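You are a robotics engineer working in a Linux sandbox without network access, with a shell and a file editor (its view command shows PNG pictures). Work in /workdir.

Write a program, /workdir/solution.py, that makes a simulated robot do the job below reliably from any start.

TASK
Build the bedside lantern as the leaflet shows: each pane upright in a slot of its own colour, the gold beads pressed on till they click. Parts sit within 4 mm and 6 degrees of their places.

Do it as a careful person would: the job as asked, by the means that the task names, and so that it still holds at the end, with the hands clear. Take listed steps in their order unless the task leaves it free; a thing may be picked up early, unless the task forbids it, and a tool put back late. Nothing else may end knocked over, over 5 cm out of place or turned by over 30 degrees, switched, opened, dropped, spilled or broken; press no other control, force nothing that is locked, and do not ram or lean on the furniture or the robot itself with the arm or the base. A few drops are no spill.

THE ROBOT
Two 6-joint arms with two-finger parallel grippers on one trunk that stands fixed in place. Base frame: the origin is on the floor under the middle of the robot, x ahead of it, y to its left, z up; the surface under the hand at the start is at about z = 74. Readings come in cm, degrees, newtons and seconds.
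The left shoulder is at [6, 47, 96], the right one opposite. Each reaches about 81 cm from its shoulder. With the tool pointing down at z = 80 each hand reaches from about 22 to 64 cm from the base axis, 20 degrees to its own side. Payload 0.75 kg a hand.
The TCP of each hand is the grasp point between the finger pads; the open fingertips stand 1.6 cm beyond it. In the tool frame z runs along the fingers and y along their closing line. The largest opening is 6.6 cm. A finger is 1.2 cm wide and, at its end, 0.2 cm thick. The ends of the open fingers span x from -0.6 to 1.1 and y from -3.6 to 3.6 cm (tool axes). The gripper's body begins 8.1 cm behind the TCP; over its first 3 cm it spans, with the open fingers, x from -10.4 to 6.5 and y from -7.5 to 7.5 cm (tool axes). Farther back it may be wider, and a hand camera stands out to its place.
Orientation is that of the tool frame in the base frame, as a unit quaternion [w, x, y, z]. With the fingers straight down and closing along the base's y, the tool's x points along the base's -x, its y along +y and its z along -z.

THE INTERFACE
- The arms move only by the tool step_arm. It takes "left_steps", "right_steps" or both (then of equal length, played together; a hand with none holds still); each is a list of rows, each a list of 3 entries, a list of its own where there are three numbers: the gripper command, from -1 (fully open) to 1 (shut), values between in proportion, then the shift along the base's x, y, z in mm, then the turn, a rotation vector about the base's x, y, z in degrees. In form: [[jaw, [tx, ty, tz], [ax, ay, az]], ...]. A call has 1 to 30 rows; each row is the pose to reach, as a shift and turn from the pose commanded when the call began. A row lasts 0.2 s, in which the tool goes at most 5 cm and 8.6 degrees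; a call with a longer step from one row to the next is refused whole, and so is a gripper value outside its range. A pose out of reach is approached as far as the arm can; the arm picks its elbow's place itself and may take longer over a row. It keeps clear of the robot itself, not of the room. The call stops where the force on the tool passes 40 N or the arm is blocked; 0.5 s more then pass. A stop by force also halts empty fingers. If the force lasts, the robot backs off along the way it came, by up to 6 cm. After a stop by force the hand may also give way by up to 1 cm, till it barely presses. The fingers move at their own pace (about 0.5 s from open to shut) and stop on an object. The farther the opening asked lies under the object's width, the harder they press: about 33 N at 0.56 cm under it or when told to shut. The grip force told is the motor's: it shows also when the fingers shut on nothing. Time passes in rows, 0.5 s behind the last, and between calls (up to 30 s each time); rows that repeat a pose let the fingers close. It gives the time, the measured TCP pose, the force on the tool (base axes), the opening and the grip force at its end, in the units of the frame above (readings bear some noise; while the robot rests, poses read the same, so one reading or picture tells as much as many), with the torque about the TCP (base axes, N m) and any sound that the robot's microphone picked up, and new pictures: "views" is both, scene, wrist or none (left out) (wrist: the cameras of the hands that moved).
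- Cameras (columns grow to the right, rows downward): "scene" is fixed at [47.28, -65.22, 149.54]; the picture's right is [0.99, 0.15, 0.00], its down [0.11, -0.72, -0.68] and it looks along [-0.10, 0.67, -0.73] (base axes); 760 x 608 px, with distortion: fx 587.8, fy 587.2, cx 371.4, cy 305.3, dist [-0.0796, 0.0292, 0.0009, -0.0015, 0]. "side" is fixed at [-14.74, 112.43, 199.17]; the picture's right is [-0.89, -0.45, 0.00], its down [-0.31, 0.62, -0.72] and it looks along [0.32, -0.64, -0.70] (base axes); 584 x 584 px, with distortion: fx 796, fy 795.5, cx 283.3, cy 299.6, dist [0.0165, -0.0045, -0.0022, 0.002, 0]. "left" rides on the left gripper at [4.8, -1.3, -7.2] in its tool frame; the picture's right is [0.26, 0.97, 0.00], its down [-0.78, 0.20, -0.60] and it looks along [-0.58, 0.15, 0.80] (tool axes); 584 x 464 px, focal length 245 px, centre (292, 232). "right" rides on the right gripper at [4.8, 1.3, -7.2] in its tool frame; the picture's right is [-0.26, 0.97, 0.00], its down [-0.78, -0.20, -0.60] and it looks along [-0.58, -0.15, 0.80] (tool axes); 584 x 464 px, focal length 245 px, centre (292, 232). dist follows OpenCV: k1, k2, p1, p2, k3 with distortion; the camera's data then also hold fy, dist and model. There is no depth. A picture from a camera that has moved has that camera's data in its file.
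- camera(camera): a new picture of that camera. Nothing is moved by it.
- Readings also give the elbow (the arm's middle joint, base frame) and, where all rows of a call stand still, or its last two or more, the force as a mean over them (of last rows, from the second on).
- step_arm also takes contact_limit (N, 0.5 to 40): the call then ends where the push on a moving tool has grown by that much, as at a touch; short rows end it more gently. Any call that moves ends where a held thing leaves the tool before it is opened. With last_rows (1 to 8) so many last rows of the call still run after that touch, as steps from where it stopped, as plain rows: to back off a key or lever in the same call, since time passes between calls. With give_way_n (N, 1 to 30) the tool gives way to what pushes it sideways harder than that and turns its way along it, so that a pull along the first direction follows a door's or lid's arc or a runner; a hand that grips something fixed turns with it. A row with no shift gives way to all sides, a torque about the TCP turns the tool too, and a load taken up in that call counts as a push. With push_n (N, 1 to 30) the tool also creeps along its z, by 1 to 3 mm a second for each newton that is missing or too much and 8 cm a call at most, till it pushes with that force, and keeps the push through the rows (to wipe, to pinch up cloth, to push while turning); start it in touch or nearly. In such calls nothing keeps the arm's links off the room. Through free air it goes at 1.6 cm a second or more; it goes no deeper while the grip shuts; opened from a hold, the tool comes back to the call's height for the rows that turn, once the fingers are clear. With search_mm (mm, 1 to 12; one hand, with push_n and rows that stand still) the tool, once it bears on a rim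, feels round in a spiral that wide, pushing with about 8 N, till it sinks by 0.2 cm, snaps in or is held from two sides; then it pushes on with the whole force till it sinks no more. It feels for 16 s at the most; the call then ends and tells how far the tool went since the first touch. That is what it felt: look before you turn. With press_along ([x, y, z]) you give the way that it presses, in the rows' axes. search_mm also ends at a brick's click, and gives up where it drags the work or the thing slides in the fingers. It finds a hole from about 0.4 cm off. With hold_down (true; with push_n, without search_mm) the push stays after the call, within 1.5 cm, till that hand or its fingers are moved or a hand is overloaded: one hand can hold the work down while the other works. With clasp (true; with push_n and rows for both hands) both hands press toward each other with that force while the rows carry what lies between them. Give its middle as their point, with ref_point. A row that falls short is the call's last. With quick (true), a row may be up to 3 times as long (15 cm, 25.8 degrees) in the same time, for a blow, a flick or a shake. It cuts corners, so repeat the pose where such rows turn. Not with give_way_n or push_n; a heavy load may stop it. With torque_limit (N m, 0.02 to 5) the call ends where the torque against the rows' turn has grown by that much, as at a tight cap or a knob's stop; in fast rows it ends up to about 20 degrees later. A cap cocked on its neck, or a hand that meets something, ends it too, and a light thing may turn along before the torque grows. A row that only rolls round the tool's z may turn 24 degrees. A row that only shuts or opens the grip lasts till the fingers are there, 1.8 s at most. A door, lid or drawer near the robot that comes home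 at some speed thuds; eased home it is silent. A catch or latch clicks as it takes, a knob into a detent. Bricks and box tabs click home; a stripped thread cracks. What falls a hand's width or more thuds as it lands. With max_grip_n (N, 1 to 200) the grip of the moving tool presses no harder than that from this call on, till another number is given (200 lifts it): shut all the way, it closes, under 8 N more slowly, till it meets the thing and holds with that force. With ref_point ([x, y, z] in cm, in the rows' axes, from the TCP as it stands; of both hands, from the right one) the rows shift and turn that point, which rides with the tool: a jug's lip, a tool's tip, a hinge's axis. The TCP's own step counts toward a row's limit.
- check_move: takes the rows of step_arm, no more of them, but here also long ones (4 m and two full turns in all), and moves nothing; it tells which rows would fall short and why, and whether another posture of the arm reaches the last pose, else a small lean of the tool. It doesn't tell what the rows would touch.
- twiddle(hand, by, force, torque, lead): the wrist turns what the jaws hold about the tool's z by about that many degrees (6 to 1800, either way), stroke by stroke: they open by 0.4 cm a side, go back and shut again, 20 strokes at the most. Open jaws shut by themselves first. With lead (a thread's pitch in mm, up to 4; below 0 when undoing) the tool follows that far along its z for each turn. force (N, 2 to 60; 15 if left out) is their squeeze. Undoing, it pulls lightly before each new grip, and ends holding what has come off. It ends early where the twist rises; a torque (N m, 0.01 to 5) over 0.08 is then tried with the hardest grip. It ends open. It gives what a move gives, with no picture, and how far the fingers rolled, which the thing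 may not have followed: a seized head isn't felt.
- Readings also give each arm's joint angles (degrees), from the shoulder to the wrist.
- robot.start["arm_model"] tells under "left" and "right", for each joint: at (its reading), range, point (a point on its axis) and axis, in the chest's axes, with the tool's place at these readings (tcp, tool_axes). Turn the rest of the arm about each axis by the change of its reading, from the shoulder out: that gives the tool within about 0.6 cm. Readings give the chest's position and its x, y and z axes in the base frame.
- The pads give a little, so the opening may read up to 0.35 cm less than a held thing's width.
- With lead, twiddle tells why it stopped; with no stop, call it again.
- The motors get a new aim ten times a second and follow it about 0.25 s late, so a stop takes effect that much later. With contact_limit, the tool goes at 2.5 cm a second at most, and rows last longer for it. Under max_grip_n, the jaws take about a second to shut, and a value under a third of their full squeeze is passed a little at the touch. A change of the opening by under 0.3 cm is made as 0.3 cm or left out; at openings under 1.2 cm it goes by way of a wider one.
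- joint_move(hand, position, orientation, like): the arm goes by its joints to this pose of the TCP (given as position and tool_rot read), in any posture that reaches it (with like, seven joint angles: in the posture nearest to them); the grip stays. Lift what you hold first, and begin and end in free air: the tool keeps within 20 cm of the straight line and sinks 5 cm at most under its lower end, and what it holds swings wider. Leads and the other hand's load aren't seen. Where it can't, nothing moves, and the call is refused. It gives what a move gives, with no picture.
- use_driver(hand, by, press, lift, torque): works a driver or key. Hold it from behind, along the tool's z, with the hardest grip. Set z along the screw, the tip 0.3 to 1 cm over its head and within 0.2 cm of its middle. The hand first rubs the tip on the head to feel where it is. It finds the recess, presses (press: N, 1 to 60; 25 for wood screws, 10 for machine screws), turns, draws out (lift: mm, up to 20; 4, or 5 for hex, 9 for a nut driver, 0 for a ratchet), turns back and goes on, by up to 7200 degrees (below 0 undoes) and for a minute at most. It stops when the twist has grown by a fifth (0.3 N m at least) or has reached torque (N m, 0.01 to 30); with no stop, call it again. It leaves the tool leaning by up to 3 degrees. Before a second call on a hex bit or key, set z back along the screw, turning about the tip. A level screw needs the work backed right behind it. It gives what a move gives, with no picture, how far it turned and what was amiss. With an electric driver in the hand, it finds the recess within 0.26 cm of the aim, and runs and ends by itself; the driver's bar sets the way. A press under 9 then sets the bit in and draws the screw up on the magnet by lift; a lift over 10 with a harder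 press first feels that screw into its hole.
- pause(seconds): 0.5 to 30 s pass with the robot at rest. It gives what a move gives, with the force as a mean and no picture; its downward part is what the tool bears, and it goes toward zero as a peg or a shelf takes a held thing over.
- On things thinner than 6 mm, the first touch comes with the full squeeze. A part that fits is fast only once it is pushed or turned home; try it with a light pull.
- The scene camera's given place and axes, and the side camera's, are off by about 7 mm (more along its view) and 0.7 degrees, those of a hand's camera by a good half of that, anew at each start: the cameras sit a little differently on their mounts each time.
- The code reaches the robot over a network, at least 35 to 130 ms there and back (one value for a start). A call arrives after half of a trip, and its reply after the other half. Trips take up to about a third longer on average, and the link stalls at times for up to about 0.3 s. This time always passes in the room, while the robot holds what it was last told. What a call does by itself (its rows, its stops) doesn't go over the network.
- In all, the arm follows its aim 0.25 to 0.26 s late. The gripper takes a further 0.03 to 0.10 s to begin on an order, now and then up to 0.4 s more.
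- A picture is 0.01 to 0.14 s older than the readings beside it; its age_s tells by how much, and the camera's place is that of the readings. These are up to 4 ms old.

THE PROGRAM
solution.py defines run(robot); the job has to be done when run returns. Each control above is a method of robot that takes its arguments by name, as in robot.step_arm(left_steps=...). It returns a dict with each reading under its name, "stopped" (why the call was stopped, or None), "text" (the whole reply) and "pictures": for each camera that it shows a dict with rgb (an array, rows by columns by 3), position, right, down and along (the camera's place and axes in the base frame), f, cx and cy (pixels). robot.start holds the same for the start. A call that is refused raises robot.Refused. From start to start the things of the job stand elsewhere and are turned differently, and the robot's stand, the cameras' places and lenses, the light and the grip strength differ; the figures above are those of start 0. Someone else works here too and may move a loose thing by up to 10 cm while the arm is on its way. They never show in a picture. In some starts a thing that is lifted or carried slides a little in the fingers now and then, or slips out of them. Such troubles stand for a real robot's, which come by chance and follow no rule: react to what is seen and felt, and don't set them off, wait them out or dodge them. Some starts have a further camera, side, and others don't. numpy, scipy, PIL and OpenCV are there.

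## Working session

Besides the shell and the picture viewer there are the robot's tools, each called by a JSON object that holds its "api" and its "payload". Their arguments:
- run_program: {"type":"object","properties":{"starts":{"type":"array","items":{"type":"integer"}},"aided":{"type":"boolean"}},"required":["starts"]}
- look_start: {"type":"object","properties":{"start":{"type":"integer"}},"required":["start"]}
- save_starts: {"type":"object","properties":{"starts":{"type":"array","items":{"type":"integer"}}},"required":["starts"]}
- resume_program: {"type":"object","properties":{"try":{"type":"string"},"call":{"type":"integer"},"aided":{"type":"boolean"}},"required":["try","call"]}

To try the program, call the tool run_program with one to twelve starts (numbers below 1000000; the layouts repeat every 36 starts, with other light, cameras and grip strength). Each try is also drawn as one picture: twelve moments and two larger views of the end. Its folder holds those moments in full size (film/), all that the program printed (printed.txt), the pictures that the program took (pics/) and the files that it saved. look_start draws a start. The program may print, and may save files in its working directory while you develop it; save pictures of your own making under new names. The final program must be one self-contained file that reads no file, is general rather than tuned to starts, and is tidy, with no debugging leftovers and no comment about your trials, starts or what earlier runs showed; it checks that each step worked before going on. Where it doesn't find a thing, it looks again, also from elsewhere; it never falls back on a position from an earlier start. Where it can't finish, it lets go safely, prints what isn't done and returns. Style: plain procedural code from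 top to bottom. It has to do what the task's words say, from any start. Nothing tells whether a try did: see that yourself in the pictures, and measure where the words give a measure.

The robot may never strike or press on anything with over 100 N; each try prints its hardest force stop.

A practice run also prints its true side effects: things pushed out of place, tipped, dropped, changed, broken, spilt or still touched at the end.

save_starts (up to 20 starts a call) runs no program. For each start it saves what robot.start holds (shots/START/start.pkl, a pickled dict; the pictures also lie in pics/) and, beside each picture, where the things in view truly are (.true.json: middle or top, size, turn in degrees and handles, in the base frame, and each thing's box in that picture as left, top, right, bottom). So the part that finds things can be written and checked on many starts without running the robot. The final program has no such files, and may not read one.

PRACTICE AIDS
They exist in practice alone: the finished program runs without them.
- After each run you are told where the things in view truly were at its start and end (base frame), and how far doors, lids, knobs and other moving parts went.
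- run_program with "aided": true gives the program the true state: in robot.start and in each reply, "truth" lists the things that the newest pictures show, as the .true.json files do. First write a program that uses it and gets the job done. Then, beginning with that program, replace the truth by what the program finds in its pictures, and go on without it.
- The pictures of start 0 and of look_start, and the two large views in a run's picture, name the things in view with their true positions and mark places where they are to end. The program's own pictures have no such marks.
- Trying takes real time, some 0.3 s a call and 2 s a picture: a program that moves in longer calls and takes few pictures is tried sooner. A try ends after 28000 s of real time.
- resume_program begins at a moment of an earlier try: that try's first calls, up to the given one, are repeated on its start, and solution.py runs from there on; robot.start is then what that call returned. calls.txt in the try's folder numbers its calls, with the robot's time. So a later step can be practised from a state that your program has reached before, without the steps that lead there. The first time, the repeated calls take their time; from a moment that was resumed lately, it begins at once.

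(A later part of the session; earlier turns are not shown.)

```bash
cd /workdir && ls && wc -l src/*.py && cat src/a_base.py src/b_solid.py src/c_edges.py
```

```text
G.json
build.sh
cal.pkl
cams.pkl
dbg
dev.py
dry.py
ed.py
ex_aim.py
geo.py
hooks.py
kin.py
lib.py
m1.py
m2.py
m3.py
m4.py
m5.py
m6.py
mo.py
mont.py
old
pics
resume.py
runs
shots
solution.py
src
start0
t1.py
t2.py
t3.py
t4.py
t5.py
truth_all.py
v
vl.py
x.py
   75 src/a_base.py
   69 src/b_solid.py
  107 src/c_edges.py
   90 src/d_kit.py
   46 src/e_arm.py
  126 src/f_model.py
  241 src/g_look.py
  263 src/h_plan.py
  204 src/i_move.py
  159 src/j_skills.py
   79 src/k_job.py
 1459 total
"""Builds the bedside lantern: candle, six panes, six posts, roof, six beads.

The program keeps a model of the kit and of its own arms, matches the model's edges to every picture it takes, and
plans each grip and each path in that model. Lengths are in cm, angles in degrees.
"""
import cv2
import numpy as np
from scipy.spatial import ConvexHull, cKDTree
from scipy.spatial.transform import Rotation

cv2.setNumThreads(1)

# ---------------------------------------------------------------- poses (4 x 4 matrices, or stacks of them)

UP = np.array([0.0, 0.0, 1.0])


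def unit(v):
    return v / np.maximum(np.linalg.norm(v, axis=-1, keepdims=True), 1e-9)


def pose(axes, origin):
    T = np.zeros(np.broadcast_shapes(np.shape(axes)[:-2], np.shape(origin)[:-1]) + (4, 4))
    T[..., :3, :3], T[..., :3, 3], T[..., 3, 3] = axes, origin, 1
    return T


def shift(x, y=None, z=0.0):
    return pose(np.eye(3), x if y is None else np.stack(np.broadcast_arrays(x, y, z), axis=-1))


def turn(axis, degrees):
    i, j = {"x": (1, 2), "y": (2, 0), "z": (0, 1)}[axis]
    T = shift(np.zeros(np.shape(degrees) + (3,)))
    T[..., i, i] = T[..., j, j] = np.cos(np.radians(degrees))
    T[..., j, i] = np.sin(np.radians(degrees))
    T[..., i, j] = -T[..., j, i]
    return T


def inverse(T):
    return pose(T[..., :3, :3].swapaxes(-1, -2), -(T[..., None, :3, 3] @ T[..., :3, :3])[..., 0, :])


def apply(T, points):
    origin = T[..., :3, 3] if np.ndim(points) == 1 else T[..., None, :3, 3]
    return np.asarray(points, float) @ T[..., :3, :3].swapaxes(-1, -2) + origin


def twist(v):
    """Pose from a shift and a rotation vector."""
    v = np.array(v, float)
    return pose(Rotation.from_rotvec(v[..., 3:], degrees=True).as_matrix(), v[..., :3])


def untwist(T):
    return np.concatenate([T[..., :3, 3], Rotation.from_matrix(T[..., :3, :3]).as_rotvec(degrees=True)], axis=-1)


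def carry_over(T):
    """Matrix that takes a small twist in the frame T to the same motion in T's parent frame."""
    axes = T[:3, :3]
    return np.block([[axes, np.radians(np.cross(T[:3, 3], axes.T).T)], [np.zeros((3, 3)), axes]])


def heading(v):
    return np.degrees(np.arctan2(v[..., 1], v[..., 0]))


def wrap(degrees, period=360.0):
    return (degrees + period / 2) % period - period / 2


def angle_between(a, b):
    return np.degrees(np.arccos(np.clip(np.sum(unit(a) * unit(b), axis=-1), -1, 1)))


# ---------------------------------------------------------------- convex solids

def solid(points, colour, edges=True):
    """Convex hull of the points, with its planes and, if asked, the edges that pictures are matched to."""
    points = np.asarray(points, float)
    hull = ConvexHull(points)
    face = np.repeat(np.arange(len(hull.simplices)), 3)
    corner = np.tile(np.arange(3), len(hull.simplices))
    other = hull.neighbors.ravel()
    bend = np.sum(hull.equations[face, :3] * hull.equations[other, :3], axis=1)
    keep = (face < other) & (bend < 0.9999) & edges
    face, corner, other = face[keep], corner[keep], other[keep]
    ends = np.stack([hull.simplices[face, (corner + 1) % 3], hull.simplices[face, (corner + 2) % 3]], axis=1)
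    middle = (points.min(0) + points.max(0)) / 2
    return {"points": points, "colour": np.array(colour, float), "planes": np.unique(hull.equations.round(5), axis=0),
            "ends": ends, "sides": np.stack([hull.equations[face], hull.equations[other]], axis=1),
            "sharp": bend[keep] < 0.8, "middle": middle, "radius": np.linalg.norm(points - middle, axis=1).max()}


def lathe(profile, sides=24):
    """Points of a round body about z from (radius, height) pairs; with six sides the radius is that of the corners."""
    a = np.radians((np.arange(sides) + 0.5) * 360 / sides)
    grow = 1.0 if sides == 6 else 1 + (1 - np.cos(np.pi / sides)) * 2 / 3
    return np.concatenate([np.stack([r * grow * np.cos(a), r * grow * np.sin(a), np.full(sides, z)], 1)
                           for r, z in profile])


def box(xs, ys, zs):
    return np.array([(x, y, z) for x in xs for y in ys for z in zs], float)


def shape(solids):
    """Solids gathered into one body, with their edges in common arrays."""
    first = np.cumsum([0] + [len(s["points"]) for s in solids])
    body = {key: np.concatenate([s[key] for s in solids]) for key in ("points", "sides", "sharp")}
    body["ends"] = np.concatenate([s["ends"] + k for s, k in zip(solids, first)])
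    body["owner"] = np.concatenate([np.full(len(s["ends"]), k) for k, s in enumerate(solids)])
    body["middles"] = np.array([s["middle"] for s in solids])
    body["radii"] = np.array([s["radius"] for s in solids])
    body["solids"] = solids
    return body


def cast(bodies, eye, rays):
    """First hit of each unit ray on a list of (shape, pose): distance, body number, solid number and shaded colour."""
    near = np.full(len(rays), 1e-4)
    which, part = np.full(len(rays), -1), np.full(len(rays), -1)
    colour = np.full((len(rays), 3), (150.0, 125.0, 100.0))
    for b, (body, T) in enumerate(bodies):
        origin, local = apply(inverse(T), eye), rays @ T[:3, :3]
        to = body["middles"] - origin
        tangent = np.sum(to * to, axis=1) - body["radii"] ** 2
        inside = to @ local.T > np.where(tangent > 0, np.sqrt(np.abs(tangent)), -1e9)[:, None]
        for k in np.flatnonzero(inside.any(1)):
            planes, index = body["solids"][k]["planes"], np.flatnonzero(inside[k])
            gap = planes[:, :3] @ origin + planes[:, 3]
            front = gap > 0
            if not front.any():
                continue
            nearness = (planes[:, :3] / (-gap[:, None] + 1e-12)) @ local[index].T
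            enter = nearness[front].min(0)
            hit = (enter > nearness[~front].max(0, initial=0)) & (enter > near[index])
            index = index[hit]
            rise = planes[front][nearness[front][:, hit].argmin(0), :3] @ T[2, :3]
            near[index], which[index], part[index] = enter[hit], b, k
            colour[index] = body["solids"][k]["colour"] * (0.62 + 0.38 * np.maximum(rise[:, None], -0.3))
    return 1 / near, which, part, colour


# ---------------------------------------------------------------- edges in pictures

def tint(rgb):
    """Colours as (brightness, redness, blueness) on a log scale, so that differences do not depend on the light."""
    v = np.log(np.asarray(rgb, np.float32) + 14)
    return np.stack([0.45 * v[..., 1], v[..., 0] - v[..., 1], v[..., 2] - v[..., 1]], axis=-1)


def prepare(picture):
    """A picture without lens distortion, with its pinhole data and its camera's stated pose."""
    rgb, f, centre = picture["rgb"], picture["f"], np.array([picture["cx"], picture["cy"]])
    if "dist" in picture:
        lens = np.array([[f, 0, centre[0]], [0, picture.get("fy", f), centre[1]], [0, 0, 1]])
        pinhole = np.array([[f, 0, centre[0]], [0, f, centre[1]], [0, 0, 1]])
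        rgb = cv2.undistort(rgb, lens, np.array(picture["dist"], float), None, pinhole)
    rgb = cv2.GaussianBlur(rgb.astype(np.float32), (0, 0), 0.55)
    axes = Rotation.from_matrix(np.array([picture["right"], picture["down"], picture["along"]]).T).as_matrix()
    return {"rgb": rgb, "tint": tint(rgb), "f": f, "centre": centre - 0.5, "size": np.array(rgb.shape[1::-1]),
            "stated": pose(axes, picture["position"])}


def project(view, camera, points):
    p = apply(inverse(camera), points)
    return view["centre"] + view["f"] * p[..., :2] / np.maximum(p[..., 2:], 0.05), p[..., 2]


def rays_through(view, camera, pixels):
    flat = (pixels - view["centre"]) / view["f"]
    return unit(np.c_[flat, np.ones(len(flat))] @ camera[:3, :3].T)


def in_picture(view, pixels, border=3):
    return np.all((pixels > border) & (pixels < view["size"] - 1 - border), axis=-1)


def look_up(image, pixels):
    flat = np.ascontiguousarray(pixels.reshape(len(pixels), -1, 2), np.float32)
    return cv2.remap(image, flat, None, cv2.INTER_LINEAR, borderMode=cv2.BORDER_REPLICATE).reshape(*pixels.shape[:-1], -1)


def edge_samples(view, camera, bodies, wanted, spacing=4.0, most=400):
    """Points on the visible edges of the wanted bodies, each with the colours expected on its two sides."""
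    eye, found = camera[:3, 3], []
    for b in wanted:
        body, T = bodies[b]
        facing = body["sides"] @ np.r_[apply(inverse(T), eye), 1] > 0
        edge = np.flatnonzero(np.where(body["sharp"], facing.any(1), facing[:, 0] != facing[:, 1]))
        a, z = apply(T, body["points"])[body["ends"][edge].T]
        count = np.ceil(np.linalg.norm(z - a, axis=1) / 0.15).astype(int)
        i = np.repeat(np.arange(len(edge)), count)
        along = (np.arange(len(i)) - np.repeat(np.cumsum(count) - count, count) + 0.5) / count[i]
        step = ((z - a) / count[:, None])[i]
        points = a[i] + (z - a)[i] * along[:, None]
        pixels, depth = project(view, camera, points)
        tangent = (project(view, camera, points + 0.01 * step)[0] - pixels) * 100
        length = np.cumsum(np.linalg.norm(tangent, axis=1) * (in_picture(view, pixels) & (depth > 2)))
        if len(length) and length[-1] > 0:
            k = np.flatnonzero(np.diff(np.floor(length / max(spacing, length[-1] / most)), prepend=0))
            found.append((np.full(len(k), b), body["owner"][edge[i[k]]], edge[i[k]], along[k], points[k], step[k],
                          pixels[k], unit(tangent[k, ::-1] * [1, -1])))
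    if not sum(len(f[0]) for f in found):
        return None
    s = dict(zip(("body", "part", "edge", "along", "point", "step", "pixel", "normal"), map(np.concatenate, zip(*found))))
    beside = np.concatenate([s["pixel"] - 0.9 * s["normal"], s["pixel"] + 0.9 * s["normal"]])
    distance, which, part, colour = (v.reshape(2, len(s["body"]), -1) for v in
                                     cast(bodies, eye, rays_through(view, camera, beside)))
    own = (which[..., 0] == s["body"]) & (part[..., 0] == s["part"])
    clear = own | (distance[..., 0] > np.linalg.norm(s["point"] - eye, axis=1) - 0.4)
    s["contrast"] = tint(colour[1]) - tint(colour[0])
    s["inner"] = np.where(own[0], -1.0, 1.0)
    s["colour"] = tint(np.where(own[0][:, None], colour[0], colour[1]))
    keep = own.any(0) & clear.all(0) & (np.linalg.norm(s["contrast"], axis=1) > 0.1)
    return {key: v[keep] for key, v in s.items()} if keep.sum() > 3 else None


def likeness(seen, expected):
    """0 to 1: how much a change of colour across an edge is like the expected one."""
    size, due = np.linalg.norm(seen, axis=-1), np.linalg.norm(expected, axis=-1)
    cos = np.maximum(np.sum(seen * expected, axis=-1) / (size * due + 1e-6), 0)
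    return cos ** 2 * np.minimum(size / (0.06 + 0.35 * due), 1) ** 2


def edge_candidates(view, s, reach):
    """For each sample, the offsets (pixels along its normal) of the picture's edges nearby, and their likeness."""
    d = np.arange(-reach - 1.5, reach + 1.6, 0.5)
    line = s["pixel"][:, None] + d[None, :, None] * s["normal"][:, None]
    aside = 0.8 * s["normal"][:, None, ::-1] * [1, -1]
    rgb = (look_up(view["rgb"], line + aside) + look_up(view["rgb"], line - aside)) / 2
    slope = np.linalg.norm(rgb[:, 2:] - rgb[:, :-2], axis=2)
    before, peak, after = slope[:, 1:-3], slope[:, 2:-2], slope[:, 3:-1]
    colours = tint(rgb)
    weight = likeness(colours[:, 6:] - colours[:, :-6], s["contrast"][:, None]) * (peak >= before) * (peak > after)
    weight *= in_picture(view, line[:, 3:-3], 1)
    offset = d[3:-3] + np.clip(0.25 * (after - before) / (2 * peak - before - after + 1e-6), -0.25, 0.25)
    best = np.argsort(-weight, axis=1)[:, :6]
    return np.take_along_axis(offset, best, 1), np.take_along_axis(weight, best, 1)


def edge_scores(view, s, pixels, normals, width):
    """Mean likeness of the picture's edges to the samples, for many trial placings (first axis) of them."""
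    key = ("smooth", width)
    if key not in view:
        view[key] = cv2.GaussianBlur(view["tint"], (0, 0), 0.5 * width)
    seen = look_up(view[key], pixels + width * normals) - look_up(view[key], pixels - width * normals)
    return np.mean(likeness(seen, s["contrast"]) * in_picture(view, pixels), axis=1)
```

```bash
cd /workdir && cat src/d_kit.py src/e_arm.py src/f_model.py
```

```text
# ---------------------------------------------------------------- the kit; each part's origin is the middle of its foot

WOOD, STAND, CLOTH, WAX = (150, 110, 70), (105, 72, 42), (184, 161, 135), (222, 196, 158)
RED, BRASS, GOLD, DARK, GREY = (108, 49, 35), (175, 115, 35), (150, 100, 22), (36, 13, 3), (45, 42, 40)
FRAME = {"blue": (70, 97, 148), "orange": (220, 117, 45), "green": (88, 130, 65)}
WINDOW = {"blue": (190, 200, 205), "orange": (255, 195, 120), "green": (205, 215, 140)}
TABLE_HEIGHT, BOARD_THICKNESS = 74.0, 0.6
BOARD_X, BOARD_Y = (-19.97, 12.86), (-41.8, 41.8)
DECK, SOCKET_RIM, RING_RIM, SHOULDER_HEIGHT, POST_HEIGHT, EAVES, BEAD_LENGTH = 2.02, 3.75, 2.73, 11.77, 14.1, 0.52, 2.37
CORNERS = turn("z", 30 + 60 * np.arange(6)) @ shift(7.793, 0)
SIDES = turn("z", 60 * np.arange(6)) @ shift(6.751, 0)
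SIDE_COLOURS = ["blue", "orange", "green"] * 2
POST_STANDS = shift(-13.0, -15 - 4.4 * np.arange(6))
PANE_STANDS = shift(np.repeat([-9.7, 5.3], 3), np.tile([18.0, 27.0, 36.0], 2))
STAND_COLOURS = ["orange", "blue", "green", "blue", "green", "orange"]


def mouth(T, radius, height, colour):
    """The opening of a hole, as a thin disc on the surface."""
    return solid(apply(T, lathe([(radius, height - 0.01), (radius, height + 0.01)])), colour)


def board_shape():
    """The board with its stands and pegs, the table under it and the room that the leaflet takes behind it."""
    solids = [solid(box(BOARD_X, BOARD_Y, (-BOARD_THICKNESS, 0)), WOOD),
              solid(box((-24, 45), (-58, 58), (-4, -BOARD_THICKNESS)), CLOTH, edges=False)]
    solids += [solid(box((x, x + 6), (-24, 24), (-BOARD_THICKNESS, z)), CLOTH, edges=False) for x, z in ((17, 11), (23, 22), (29, 32))]
    solids += [solid(apply(T, lathe([(1.18, 0), (1.18, 1.68)], 16)), STAND) for T in POST_STANDS]
    solids += [solid(apply(T, box((-0.68, 0.68), (-2.3, 2.3), (0, 1.2))), STAND) for T in PANE_STANDS]
    solids += [solid(lathe([(0.28, 0), (0.28, 0.6)], 8) + (-14.5, y, 0), STAND, edges=False) for y in range(-10, 11, 4)]
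    return shape(solids)


def plinth_shape():
    solids = [solid(lathe([(9.64, 0.5), (9.75, 0.72), (9.75, 1.8), (9.64, DECK)], 6), RED),
              solid(lathe([(2.324, DECK), (2.324, RING_RIM)], 32), BRASS), mouth(np.eye(4), 1.978, RING_RIM, RED)]
    for corner, side, colour in zip(CORNERS, SIDES, SIDE_COLOURS):
        solids += [solid(apply(corner, lathe([(0.937, DECK), (0.937, SOCKET_RIM)])), BRASS),
                   mouth(corner, 0.614, SOCKET_RIM, DARK)]
        solids += [solid(apply(side, box((0.285 * s, 0.692 * s), (-2.29, 2.29), (DECK, 3.19))), FRAME[colour])
                   for s in (-1, 1)]
    return shape(solids)


def candle_shape():
    return shape([solid(lathe([(1.896, 0), (1.896, 4.96)], 32), WAX),
                  solid(lathe([(0.2, 4.96), (0.4, 5.8), (0.08, 6.8)], 12), (225, 145, 50))])


def pane_shape(colour):
    return shape([solid(box((-0.259, 0.259), (-2.816, 2.816), (0, 11.53)), FRAME[colour]),
                  solid(box((-0.265, 0.265), (-2.453, 2.453), (3.2, 11.167)), WINDOW[colour]),
                  solid(box((-0.265, 0.265), (-2.453, 2.453), (2.6, 3.2)), WINDOW[colour], edges=False)])


def post_shape():
    return shape([solid(lathe([(0.41, 0), (0.565, 0.12), (0.565, 1.77)]), RED),
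                  solid(lathe([(0.825, 1.77), (0.825, SHOULDER_HEIGHT)]), RED),
                  solid(lathe([(0.335, SHOULDER_HEIGHT), (0.335, 13.59), (0.147, POST_HEIGHT)], 16), RED)])


def roof_shape():
    solids = [solid(lathe(profile, 6), RED) for profile in
              ([(9.574, 0), (9.574, EAVES)], [(6.22, EAVES), (3.13, 1.52)], [(3.13, 1.52), (1.17, 3.21)])]
    solids.append(solid(lathe([(1.087, 3.21), (1.087, 5.14), (0.59, 5.65)]), BRASS))
    return shape(solids + [mouth(corner, 0.457, EAVES, DARK) for corner in CORNERS])


def bead_shape():
    return shape([solid(lathe([(0.78, 0), (0.875, 0.2), (0.875, 1.63), (0.8, 1.94), (0.55, BEAD_LENGTH)]), GOLD),
                  mouth(np.eye(4), 0.375, 0, DARK)])


def lying(height, middle):
    """A part on its side with its middle over the origin."""
    return shift(-middle, 0, height) @ turn("y", 90)


# period: the turn about its own axis after which a part looks the same; rests: the ways it can lie on a flat top
KINDS = {
    "board": {"shape": board_shape(), "colour": WOOD, "period": 360, "rests": [np.eye(4)]},
    "plinth": {"shape": plinth_shape(), "colour": RED, "period": 180, "rests": [np.eye(4)]},
    "candle": {"shape": candle_shape(), "colour": WAX, "period": 15, "rests": [np.eye(4), lying(1.9, 2.5)]},
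    "post": {"shape": post_shape(), "colour": RED, "period": 15, "rests": [lying(0.825, 6.8)]},
    "roof": {"shape": roof_shape(), "colour": RED, "period": 60, "rests": [np.eye(4)]},
    "bead": {"shape": bead_shape(), "colour": GOLD, "period": 15, "rests": [lying(0.875, 1.15), np.eye(4)]},
    **{colour + " pane": {"shape": pane_shape(colour), "colour": FRAME[colour], "period": 180, "rests": [lying(0.26, 5.8)]}
       for colour in FRAME}}


# ---------------------------------------------------------------- the arms

HANDS = ("left", "right")
OTHER = {"left": "right", "right": "left"}
SHOULDER = {"left": np.array([6.0, 47.0, 96.0]), "right": np.array([6.0, -47.0, 96.0])}
ELBOW_OFFSET, UPPER_ARM, FOREARM, WRIST = 5.955, 30.0, 30.0, 19.97
JOINT_AXES = "zyyzyz"
LINKS = shift(np.array([[0, 0, 0], [0, 0, 0], [ELBOW_OFFSET, 0, UPPER_ARM], [0, 0, FOREARM], [0, 0, 0], [0, 0, 0]], float))
JOINT_LOW, JOINT_HIGH = np.array([-100, -60, 24, -135, 10, -165]), np.array([100, 68.5, 165, 135, 120, 165])
FINGERS_DOWN = turn("y", 180)
WIDEST = 6.6

FINGER = np.vstack([box((-0.17, 0.83), (0, 0.13), (1.65,)), box((-2.6, 2.3), (0.6, 2.6), (-4.6, -7.1))])
GRIPPER_BOXES = [((-1.75, 1.6), (-7.5, 7.5), (-9.6, -7.1)), ((-11.8, 0), (-2.6, 2.6), (-15, -10.3)),
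                 ((-2.7, 2.7), (-2.7, 2.7), (-22, -9.6)), ((2, 6.6), (-2.5, 2.5), (-10.3, -7.6))]
FINGER_SHAPES = [shape([solid(FINGER * (1, side, 1), GREY, edges=False)]) for side in (1, -1)]
GRIPPER_SHAPE = shape([solid(box(*b), GREY, edges=False) for b in GRIPPER_BOXES])
LINK_SHAPE = shape([solid(box((-3.5, 3.5), (-3.5, 3.5), (-3, FOREARM)), GREY, edges=False)])


def chain(joints):
    """The frames of the six joints and of the tool, from the shoulder."""
    frames, T = [], np.eye(4)
    for k, axis in enumerate(JOINT_AXES):
        T = T @ LINKS[k] @ turn(axis, joints[..., k])
        frames.append(T)
    return frames + [T @ shift(0, 0, WRIST)]


def solve_joints(T):
    """Joint angles, elbow up, for tool poses given from the shoulder; an arm that is too short comes out straight."""
    wrist = T[..., :3, 3] - WRIST * T[..., :3, 2]
    upper, lean = np.hypot(ELBOW_OFFSET, UPPER_ARM), np.arctan2(ELBOW_OFFSET, UPPER_ARM)
    bend = np.arccos(np.clip((np.sum(wrist ** 2, axis=-1) - upper ** 2 - FOREARM ** 2) / (2 * upper * FOREARM), -1, 1))
    slope = np.arctan2(np.hypot(wrist[..., 0], wrist[..., 1]), wrist[..., 2])
    shoulder = np.degrees(slope - np.arctan2(FOREARM * np.sin(bend), upper + FOREARM * np.cos(bend)) - lean)
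    waist, elbow = heading(wrist), np.degrees(bend + lean)
    M = turn("y", -shoulder - elbow) @ turn("z", -waist) @ T
    return np.stack([waist, shoulder, elbow, heading(M[..., :2, 2]), np.degrees(np.arccos(np.clip(M[..., 2, 2], -1, 1))),
                     np.degrees(np.arctan2(M[..., 2, 1], -M[..., 2, 0]))], axis=-1)


def within_limits(joints):
    return np.all((joints > JOINT_LOW) & (joints < JOINT_HIGH), axis=-1)


# ---------------------------------------------------------------- the model: frames whose errors are estimated together

def spread(lengths, angles):
    return np.concatenate([np.broadcast_to(lengths, 3), np.broadcast_to(angles, 3)])


FLAT = spread((1, 1, 0), (0, 0, 1))
SWAY = spread(0.05, 0.12)


def set_frame(world, name, parent, T, doubt, **facts):
    """Hangs a frame, new or not, on a parent; doubt is the spread of its pose, about its own axes."""
    if name not in world["frames"]:
        count = len(world["error"])
        world["frames"][name] = {"slot": slice(count, count + 6)}
        world["error"], world["cov"] = np.pad(world["error"], (0, 6)), np.pad(world["cov"], (0, 6))
    frame = world["frames"][name]
    frame.update(parent=parent, pose=T, **facts)
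    world["error"][frame["slot"]] = world["cov"][frame["slot"]] = world["cov"][:, frame["slot"]] = 0
    world["cov"][frame["slot"], frame["slot"]] = np.diag(np.square(doubt))


def add_doubt(world, name, doubt, pivot=None):
    """Allows for a further motion of a frame, about the axes of the pivot (a pose in the room) if there is one."""
    slot = world["frames"][name]["slot"]
    root = np.diag(doubt) if pivot is None else carry_over(inverse(placed(world, name)) @ pivot) * doubt
    world["cov"][slot, slot] += root @ root.T


def arm_frames(world, hand, joints):
    """Where the joints and the tool truly are when the joints read like this."""
    offsets = world["error"][world["frames"][hand + " joints"]["slot"]]
    base = placed(world, hand + " base")
    return [base @ T for T in chain(joints + offsets)]


def joints_for(world, hand, T):
    """The joint readings at which the tool truly has this pose."""
    sway, offsets = (world["error"][world["frames"][name]["slot"]] for name in (hand, hand + " joints"))
    return solve_joints(inverse(placed(world, hand + " base")) @ T @ inverse(twist(sway))) - offsets


def placed(world, name):
    """The pose of a frame in the room, as best known."""
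    if name is None:
        return np.eye(4)
    frame = world["frames"][name]
    above = arm_frames(world, name, world[name]["joints"])[6] if name in HANDS else placed(world, frame["parent"])
    return above @ frame["pose"] @ twist(world["error"][frame["slot"]])


def motion(world, name):
    """How the frame moves in the room (as a twist) for each of the estimated errors."""
    if name is None:
        return np.zeros((6, len(world["error"])))
    frame = world["frames"][name]
    M = motion(world, frame["parent"])
    M[:, frame["slot"]] = carry_over(placed(world, name))
    if name in HANDS:
        joints = zip(arm_frames(world, name, world[name]["joints"]), JOINT_AXES)
        M[:, world["frames"][name + " joints"]["slot"]] = np.transpose(
            [carry_over(T)[:, 3 + "xyz".index(axis)] for T, axis in joints])
    return M


def doubt_between(world, name, other, point):
    """Largest spread of a point that rides with one frame, as seen from another."""
    J = np.c_[np.eye(3), np.radians(np.cross(point, np.eye(3)))] @ (motion(world, name) - motion(world, other))
    return np.sqrt(np.linalg.eigvalsh(J[:2] @ world["cov"] @ J[:2].T)[-1])


def things(world, kind=""):
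    """Names of the things of a kind whose place is known."""
    return [name for name, frame in world["frames"].items() if frame.get("known") and frame["kind"].endswith(kind)]


def kind_of(world, name):
    return KINDS[world["frames"][name]["kind"]]


def scenery(world):
    """The names of the known things, and their shapes and poses followed by those of the arms."""
    names = things(world)
    bodies = [(kind_of(world, name)["shape"], placed(world, name)) for name in names]
    for hand in HANDS:
        tool, links = placed(world, hand), arm_frames(world, hand, world[hand]["joints"])
        bodies += [(GRIPPER_SHAPE, tool), (LINK_SHAPE, links[1]), (LINK_SHAPE, links[2])]
        bodies += [(finger, tool @ shift(0, side * world[hand]["gap"] / 2)) for finger, side in zip(FINGER_SHAPES, (1, -1))]
    return names, bodies


def take_readings(world, reply):
    """Notes the arms' readings; the part of a hand's error that comes from play in the joints changes as they move."""
    for hand in HANDS:
        arm, (w, x, y, z) = world[hand], reply[hand + "_tool_rot"]
        read = pose(Rotation.from_quat([x, y, z, w]).as_matrix(), reply[hand + "_position"] - SHOULDER[hand])
        joints = solve_joints(read)
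        moved = np.abs(joints - arm.get("joints", joints)).max()
        if moved > 0.1:
            kept, slot = 0.85 * np.exp(-moved / 20), world["frames"][hand]["slot"]
            world["error"][slot] *= kept
            world["cov"][slot] *= kept
            world["cov"][:, slot] *= kept
            add_doubt(world, hand, SWAY * np.sqrt(1 - kept ** 2))
        arm.update(read=read, joints=joints, gap=reply[hand + "_grip_width"], force=np.array(reply[hand + "_contact_force"]))


def new_world(robot):
    world = {"robot": robot, "frames": {}, "error": np.zeros(0), "cov": np.zeros((0, 0)), "random": np.random.default_rng(1)}
    for hand in HANDS:
        world[hand] = {"jaw": -1.0, "holds": None}
        set_frame(world, hand + " base", None, shift(SHOULDER[hand]), spread(0.4, 0.6))
        set_frame(world, hand + " joints", None, np.eye(4), (1.2, 1.2, 1.5, 3.0, 2.0, 3.0))
        set_frame(world, hand, hand + " base", np.eye(4), SWAY)
    take_readings(world, robot.start)
    for hand in HANDS:
        world[hand]["command"] = world[hand]["read"]
    for camera, picture in robot.start["pictures"].items():
        stated = prepare(picture)["stated"]
        if camera in HANDS:
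            set_frame(world, camera + " camera", camera, inverse(placed(world, camera)) @ stated, spread(0.35, 0.45))
        else:
            set_frame(world, camera + " camera", None, stated, spread((0.6, 0.6, 1.2), 0.7))
    return world
```

```bash
cd /workdir && cat src/g_look.py
```

```text
# ---------------------------------------------------------------- matching the model to a picture

GOOD_FIT = 0.33


def samples(world, view, wanted, spacing, most):
    """Edge samples of the wanted things, with how they move in the picture for each of the estimated errors."""
    names, bodies = scenery(world)
    camera = placed(world, view["camera"])
    s = edge_samples(view, camera, bodies, [names.index(name) for name in wanted], spacing, most)
    if s is None:
        return None
    p = apply(inverse(camera), s["point"])
    pull = view["f"] / p[:, 2, None, None] * (camera[:3, :2].T - (p[:, :2] / p[:, 2:])[..., None] * camera[:3, 2])
    pull = np.concatenate([pull, np.radians(np.cross(s["point"][:, None], pull))], axis=2)
    s["slope"], own = np.zeros((len(p), 2, len(world["error"]))), motion(world, view["camera"])
    for b in np.unique(s["body"]):
        s["slope"][s["body"] == b] = pull[s["body"] == b] @ (motion(world, names[b]) - own)
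    s["across"], s["name"] = np.einsum("ni,nij->nj", s["normal"], s["slope"]), np.array(names)[s["body"]]
    return s


def sweep(world, view, wanted):
    """Tries many errors within the model's doubt and keeps those that suit the picture best; returns their score."""
    s = samples(world, view, wanted, 4.0, max(120 // len(wanted), 60))
    if s is None:
        return 0.0
    s = {key: v[::1 + len(v) // 200] for key, v in s.items()}
    variance, shapes = np.linalg.eigh(s["across"] @ world["cov"] @ s["across"].T)
    variance, shapes = np.maximum(variance[-7:], 1e-6), shapes[:, -7:]
    modes, sizes = world["cov"] @ s["across"].T @ shapes / np.sqrt(variance), np.sqrt(variance / len(shapes))
    moves = (s["slope"] @ modes).reshape(-1, len(sizes)).T
    width = float(np.clip(np.round(sizes[-1] / 4), 1.5, 5))
    count = int(np.clip(4 * np.prod(np.maximum(2.5 * sizes / width, 1)), 60, 4000))
    tries = np.vstack([0 * sizes, 1.3 * world["random"].normal(size=(count, len(sizes))) * (sizes > 0.3 * width)])
    for width in (width, max(0.7 * width, 1.5), max(0.45 * width, 1.5), 1.5):
        pixels = s["pixel"] + (tries @ moves).reshape(len(tries), -1, 2)
        scores = edge_scores(view, s, pixels, s["normal"], width) * np.exp(-0.008 * np.sum(tries ** 2, axis=1))
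        best = tries[np.argsort(-scores)[:6]]
        steps = world["random"].normal(size=(30, *best.shape)) * np.minimum(0.55 * width / sizes, 0.5)
        tries = np.vstack([best, *(best + steps)])
    world["error"] += modes @ best[0]
    return scores.max()


def absorb(world, view, wanted):
    """Corrects the model by the edges of the wanted things. Returns for each (how well it fits, its count of samples)."""
    prior, cov, fits = world["error"].copy(), world["cov"], {}
    if wanted:
        sweep(world, view, wanted)
    for reach, widths in ((5, (2.5, 2.5, 2, 1.5, 1.2)), (3, (1.2, 1, 0.9, 0.8))):
        s = samples(world, view, wanted, 3.0, 300)
        if s is None:
            world["error"] = prior
            return fits
        J, start = s["across"], world["error"].copy()
        offsets, likely = edge_candidates(view, s, reach)
        doubt, counts = np.sqrt(np.sum(J @ cov * J, axis=1) + 0.8 ** 2), np.bincount(s["body"])[s["body"]]
        for width in widths:
            width = np.minimum(width, doubt)
            near = likely * np.exp(-0.5 * ((offsets - (J @ (world["error"] - start))[:, None]) / width[:, None]) ** 2)
            total = near.sum(1)
            match, target = total / (total + 0.2), np.sum(near * offsets, axis=1) / (total + 1e-9)
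            weighted = J.T * (match / width ** 2 / (1 + counts / 40))
            after = np.linalg.solve(np.eye(len(cov)) + cov @ (weighted @ J), cov)
            world["error"] = prior + after @ (weighted @ (target + J @ (start - prior)))
        fits.update({name: (match[s["name"] == name].mean(), np.sum(s["name"] == name)) for name in map(str, set(s["name"]))})
        wanted = [name for name in wanted if name in fits and fits[name][0] > GOOD_FIT and fits[name][1] >= 8]
    if wanted:
        world["cov"] = (after + after.T) / 2
    else:
        world["error"] = prior
    return fits


def hunt(world, view, name, parent, guesses, doubt, along=()):
    """Puts a thing at the best of several guessed poses, each tried with some leeway; returns the score."""
    error, best = world["error"].copy(), (-1, None)
    for T in guesses:
        set_frame(world, name, parent, T, np.zeros(6), known=True)
        add_doubt(world, name, doubt, placed(world, parent) @ shift(apply(T, middle_of(world, name))))
        score = sweep(world, view, [name, *along])
        best = max(best, (score, inverse(placed(world, parent)) @ placed(world, name)), key=lambda b: b[0])
        world["error"] = error.copy()
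    set_frame(world, name, parent, best[1], np.zeros(6))
    add_doubt(world, name, np.minimum(doubt, spread(1.0, 8.0)), placed(world, parent) @ shift(apply(best[1], middle_of(world, name))))
    return best[0]


def middle_of(world, name):
    points = kind_of(world, name)["shape"]["points"]
    return (points.min(0) + points.max(0)) / 2


def allow_slip(world, name, amount):
    """Allows for a thing having slid by about this much: in the fingers, in its seat or on the board."""
    parent = world["frames"][name]["parent"]
    if parent in HANDS:
        add_doubt(world, name, amount * spread((1, 0.06, 1), (0.9, 14, 0.9)), placed(world, parent) @ shift(0.3, 0, 1.0))
    elif parent == "plinth":
        add_doubt(world, name, amount * spread((0.3, 0.3, 0.2), 5))
    else:
        middle = apply(placed(world, name), middle_of(world, name))
        add_doubt(world, name, amount * spread((1, 1, 0.05), (0.5, 0.5, 8)), shift(middle))


def poor(fit):
    return fit is not None and fit[0] < GOOD_FIT and fit[1] >= 14


def good(fit):
    return fit is not None and fit[0] > 0.42 and fit[1] >= 12


def study(world, view, unsure=()):
    """Matches first the things that have lain still, which fixes the camera, then each thing that may have moved."""
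    alone = [name for name in things(world) if name in unsure or world["frames"][name]["parent"] in HANDS]
    fits = absorb(world, view, [name for name in things(world) if name not in alone])
    for name in alone:
        fits.update(absorb(world, view, [name]))
    for name, fit in fits.items():
        if poor(fit) and name != "board" and (name in alone or fit[1] >= 40):
            before = world["error"].copy(), world["cov"].copy()
            allow_slip(world, name, 0.8 if name in alone else 0.4)
            fit = absorb(world, view, [name]).get(name)
            if good(fit):
                fits[name] = fit
            else:
                world["error"], world["cov"] = before
    return fits


def weigh_ends(world, view, name):
    """Tests which end of a bead has the hole, and turns the bead round in the model if the evidence says so."""
    frame, error, cov = world["frames"][name], world["error"].copy(), world["cov"].copy()
    poses, fits = [frame["pose"] @ twist(error[frame["slot"]])], []
    poses.append(poses[0] @ shift(0, 0, BEAD_LENGTH) @ turn("x", 180))
    for T in poses:
        set_frame(world, name, frame["parent"], T, spread(0.06, (3, 3, 0)))
        fits.append(absorb(world, view, [name]).get(name, (0, 0)))
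        world["error"], world["cov"] = error.copy(), cov.copy()
    frame["evidence"] = frame.get("evidence", 0) + (fits[0][0] - fits[1][0]) * min(fits[0][1], fits[1][1])
    DEBUG("ends", name, view["camera"], fits, frame["evidence"])
    set_frame(world, name, frame["parent"], poses[int(frame["evidence"] < 0)], spread(0.06, (3, 3, 0)), evidence=abs(frame["evidence"]))
    absorb(world, view, [name])


# ---------------------------------------------------------------- finding things

def open_ground(world, view):
    """The picture's colours without their cast, and how far each is from the bare board or table expected there."""
    camera, (names, bodies) = placed(world, view["camera"]), scenery(world)
    pixels = np.stack(np.meshgrid(*(np.arange(1.5, size, 4) for size in view["size"])), axis=-1)
    _, which, part, _ = cast(bodies, camera[:3, 3], rays_through(view, camera, pixels.reshape(-1, 2)))
    ground = np.where(which == names.index("board"), part, -1).reshape(pixels.shape[:2])
    wood = look_up(view["tint"], pixels)[ground == 0]
    colours = view["tint"] - (np.median(wood, axis=0) - tint(WOOD) if len(wood) > 50 else 0)
    ground = cv2.resize(ground.astype(np.float32), tuple(map(int, view["size"])), interpolation=cv2.INTER_NEAREST)
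    unlike = np.where(ground == 1, colour_distance(colours, CLOTH), colour_distance(colours, WOOD))
    return colours, unlike * (cv2.erode(ground, np.ones((5, 5))) >= 0)


def colour_distance(colours, rgb):
    return np.min([np.linalg.norm(colours - tint(shade * np.array(rgb)), axis=-1) for shade in (1.2, 0.9, 0.65, 0.45)], axis=0)


def colour_spots(world, view, ground, kind):
    """The rays, in the board's frame, to patches of the kind's colour that the model does not explain; largest first."""
    colours, unlike = ground
    mask = (colour_distance(colours, KINDS[kind]["colour"]) < np.minimum(0.8 * unlike - 0.03, 0.35)).astype(np.uint8)
    _, _, stats, centres = cv2.connectedComponentsWithStats(cv2.morphologyEx(mask, cv2.MORPH_CLOSE, np.ones((3, 3))))
    camera = inverse(placed(world, "board")) @ placed(world, view["camera"])
    rays, eye = rays_through(view, camera, centres[1:]), camera[:3, 3]
    distance = (eye[2] - 1.0) / np.maximum(-rays[:, 2], 0.01)
    spots, area = eye + rays * distance[:, None], stats[1:, cv2.CC_STAT_AREA] * (distance / view["f"]) ** 2
    outline = np.prod(np.sort(np.ptp(KINDS[kind]["shape"]["points"], axis=0))[1:])
    fair = (area > 0.12 * outline) & (area < 2.5 * outline) & (distance < 0.2 * view["f"])
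    fair &= (np.abs(spots[:, 0] + 4) < 22) & (np.abs(spots[:, 1]) < 56)
    return [(eye, rays[k]) for k in np.argsort(-area) if fair[k]]


def ground_height(x, y):
    """Height of the board or table at a place in the board's frame."""
    return 0.0 if BOARD_X[0] < x < BOARD_X[1] and BOARD_Y[0] < y < BOARD_Y[1] else -BOARD_THICKNESS


def resting_guesses(world, name, eye, ray):
    """Poses in the board's frame in which the thing could rest with its middle on the ray."""
    kind, guesses = kind_of(world, name), []
    for rest in kind["rests"]:
        height = apply(rest, middle_of(world, name))[2]
        x, y, _ = eye + ray * (height - eye[2]) / ray[2]
        x, y, z = eye + ray * (height + ground_height(x, y) - eye[2]) / ray[2]
        yaws = np.arange(0, kind["period"], 20) if rest[2, 2] > 0.5 else np.arange(0, 360, 30)
        guesses += list(shift(x, y, z - height) @ turn("z", yaws) @ rest)
    return guesses


def missing(world, kind=""):
    return [name for name, frame in world["frames"].items() if frame.get("known") is False and frame["kind"].endswith(kind)]


def discover(world, view):
    """Looks in a studied picture for the things whose place is not known."""
    ground = None
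    for kind in dict.fromkeys(world["frames"][name]["kind"] for name in missing(world)):
        if kind == "bead" and missing(world, "plinth") + missing(world, "roof"):
            continue
        ground = ground or open_ground(world, view)
        leeway = 0.3 + 0.12 * np.ptp(KINDS[kind]["shape"]["points"], axis=0).max()
        for eye, ray in colour_spots(world, view, ground, kind)[:8]:
            if not missing(world, kind):
                break
            name, before = missing(world, kind)[0], (world["error"].copy(), world["cov"].copy())
            score = hunt(world, view, name, "board", resting_guesses(world, name, eye, ray), spread((leeway, leeway, 0.03), (0.3, 0.3, 10)))
            fit, count = absorb(world, view, [name]).get(name, (0, 0))
            middles = [apply(placed(world, other), middle_of(world, other)) for other in things(world, kind)]
            twins = np.linalg.norm(middles - apply(placed(world, name), middle_of(world, name)), axis=1) < 1.5
            DEBUG(name, view["camera"], score, fit, count, apply(placed(world, name), middle_of(world, name)))
            if count >= 14 and (score + fit) / 2 > 0.36 + 1.2 / np.sqrt(count) and twins.sum() == 1:
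                world["frames"][name].update(seat=None, sightings=0, misses=0, evidence=0)
                ground = None if not missing(world) else open_ground(world, view)
            else:
                world["frames"][name]["known"] = False
                world["error"], world["cov"] = before


def lay_out(world, view):
    """Enters the kit in the model and finds the board by the posts and panes that stand on it."""
    set_frame(world, "board", None, np.eye(4), np.zeros(6), kind="board", known=True)
    for k in range(6):
        set_frame(world, f"post {k}", "board", POST_STANDS[k], spread((0.04, 0.04, 0.02), (0.3, 0.3, 0)),
                  kind="post", known=True)
        set_frame(world, f"pane {k}", "board", PANE_STANDS[k], spread((0.05, 0.1, 0.02), (0.2, 2, 0.5)),
                  kind=STAND_COLOURS[k] + " pane", known=True)
    for name in ["plinth", "roof", "candle"] + [f"bead {k}" for k in range(6)]:
        set_frame(world, name, "board", np.eye(4), np.zeros(6), kind=name.split()[0], known=False)
    guesses = [shift(x, y, TABLE_HEIGHT + BOARD_THICKNESS) for x in range(38, 71, 8) for y in range(-20, 29, 8)]
    return hunt(world, view, "board", None, guesses, spread((3, 3, 0.2), (0.1, 0.1, 2.5)), things(world, "post") + things(world, "pane"))
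```

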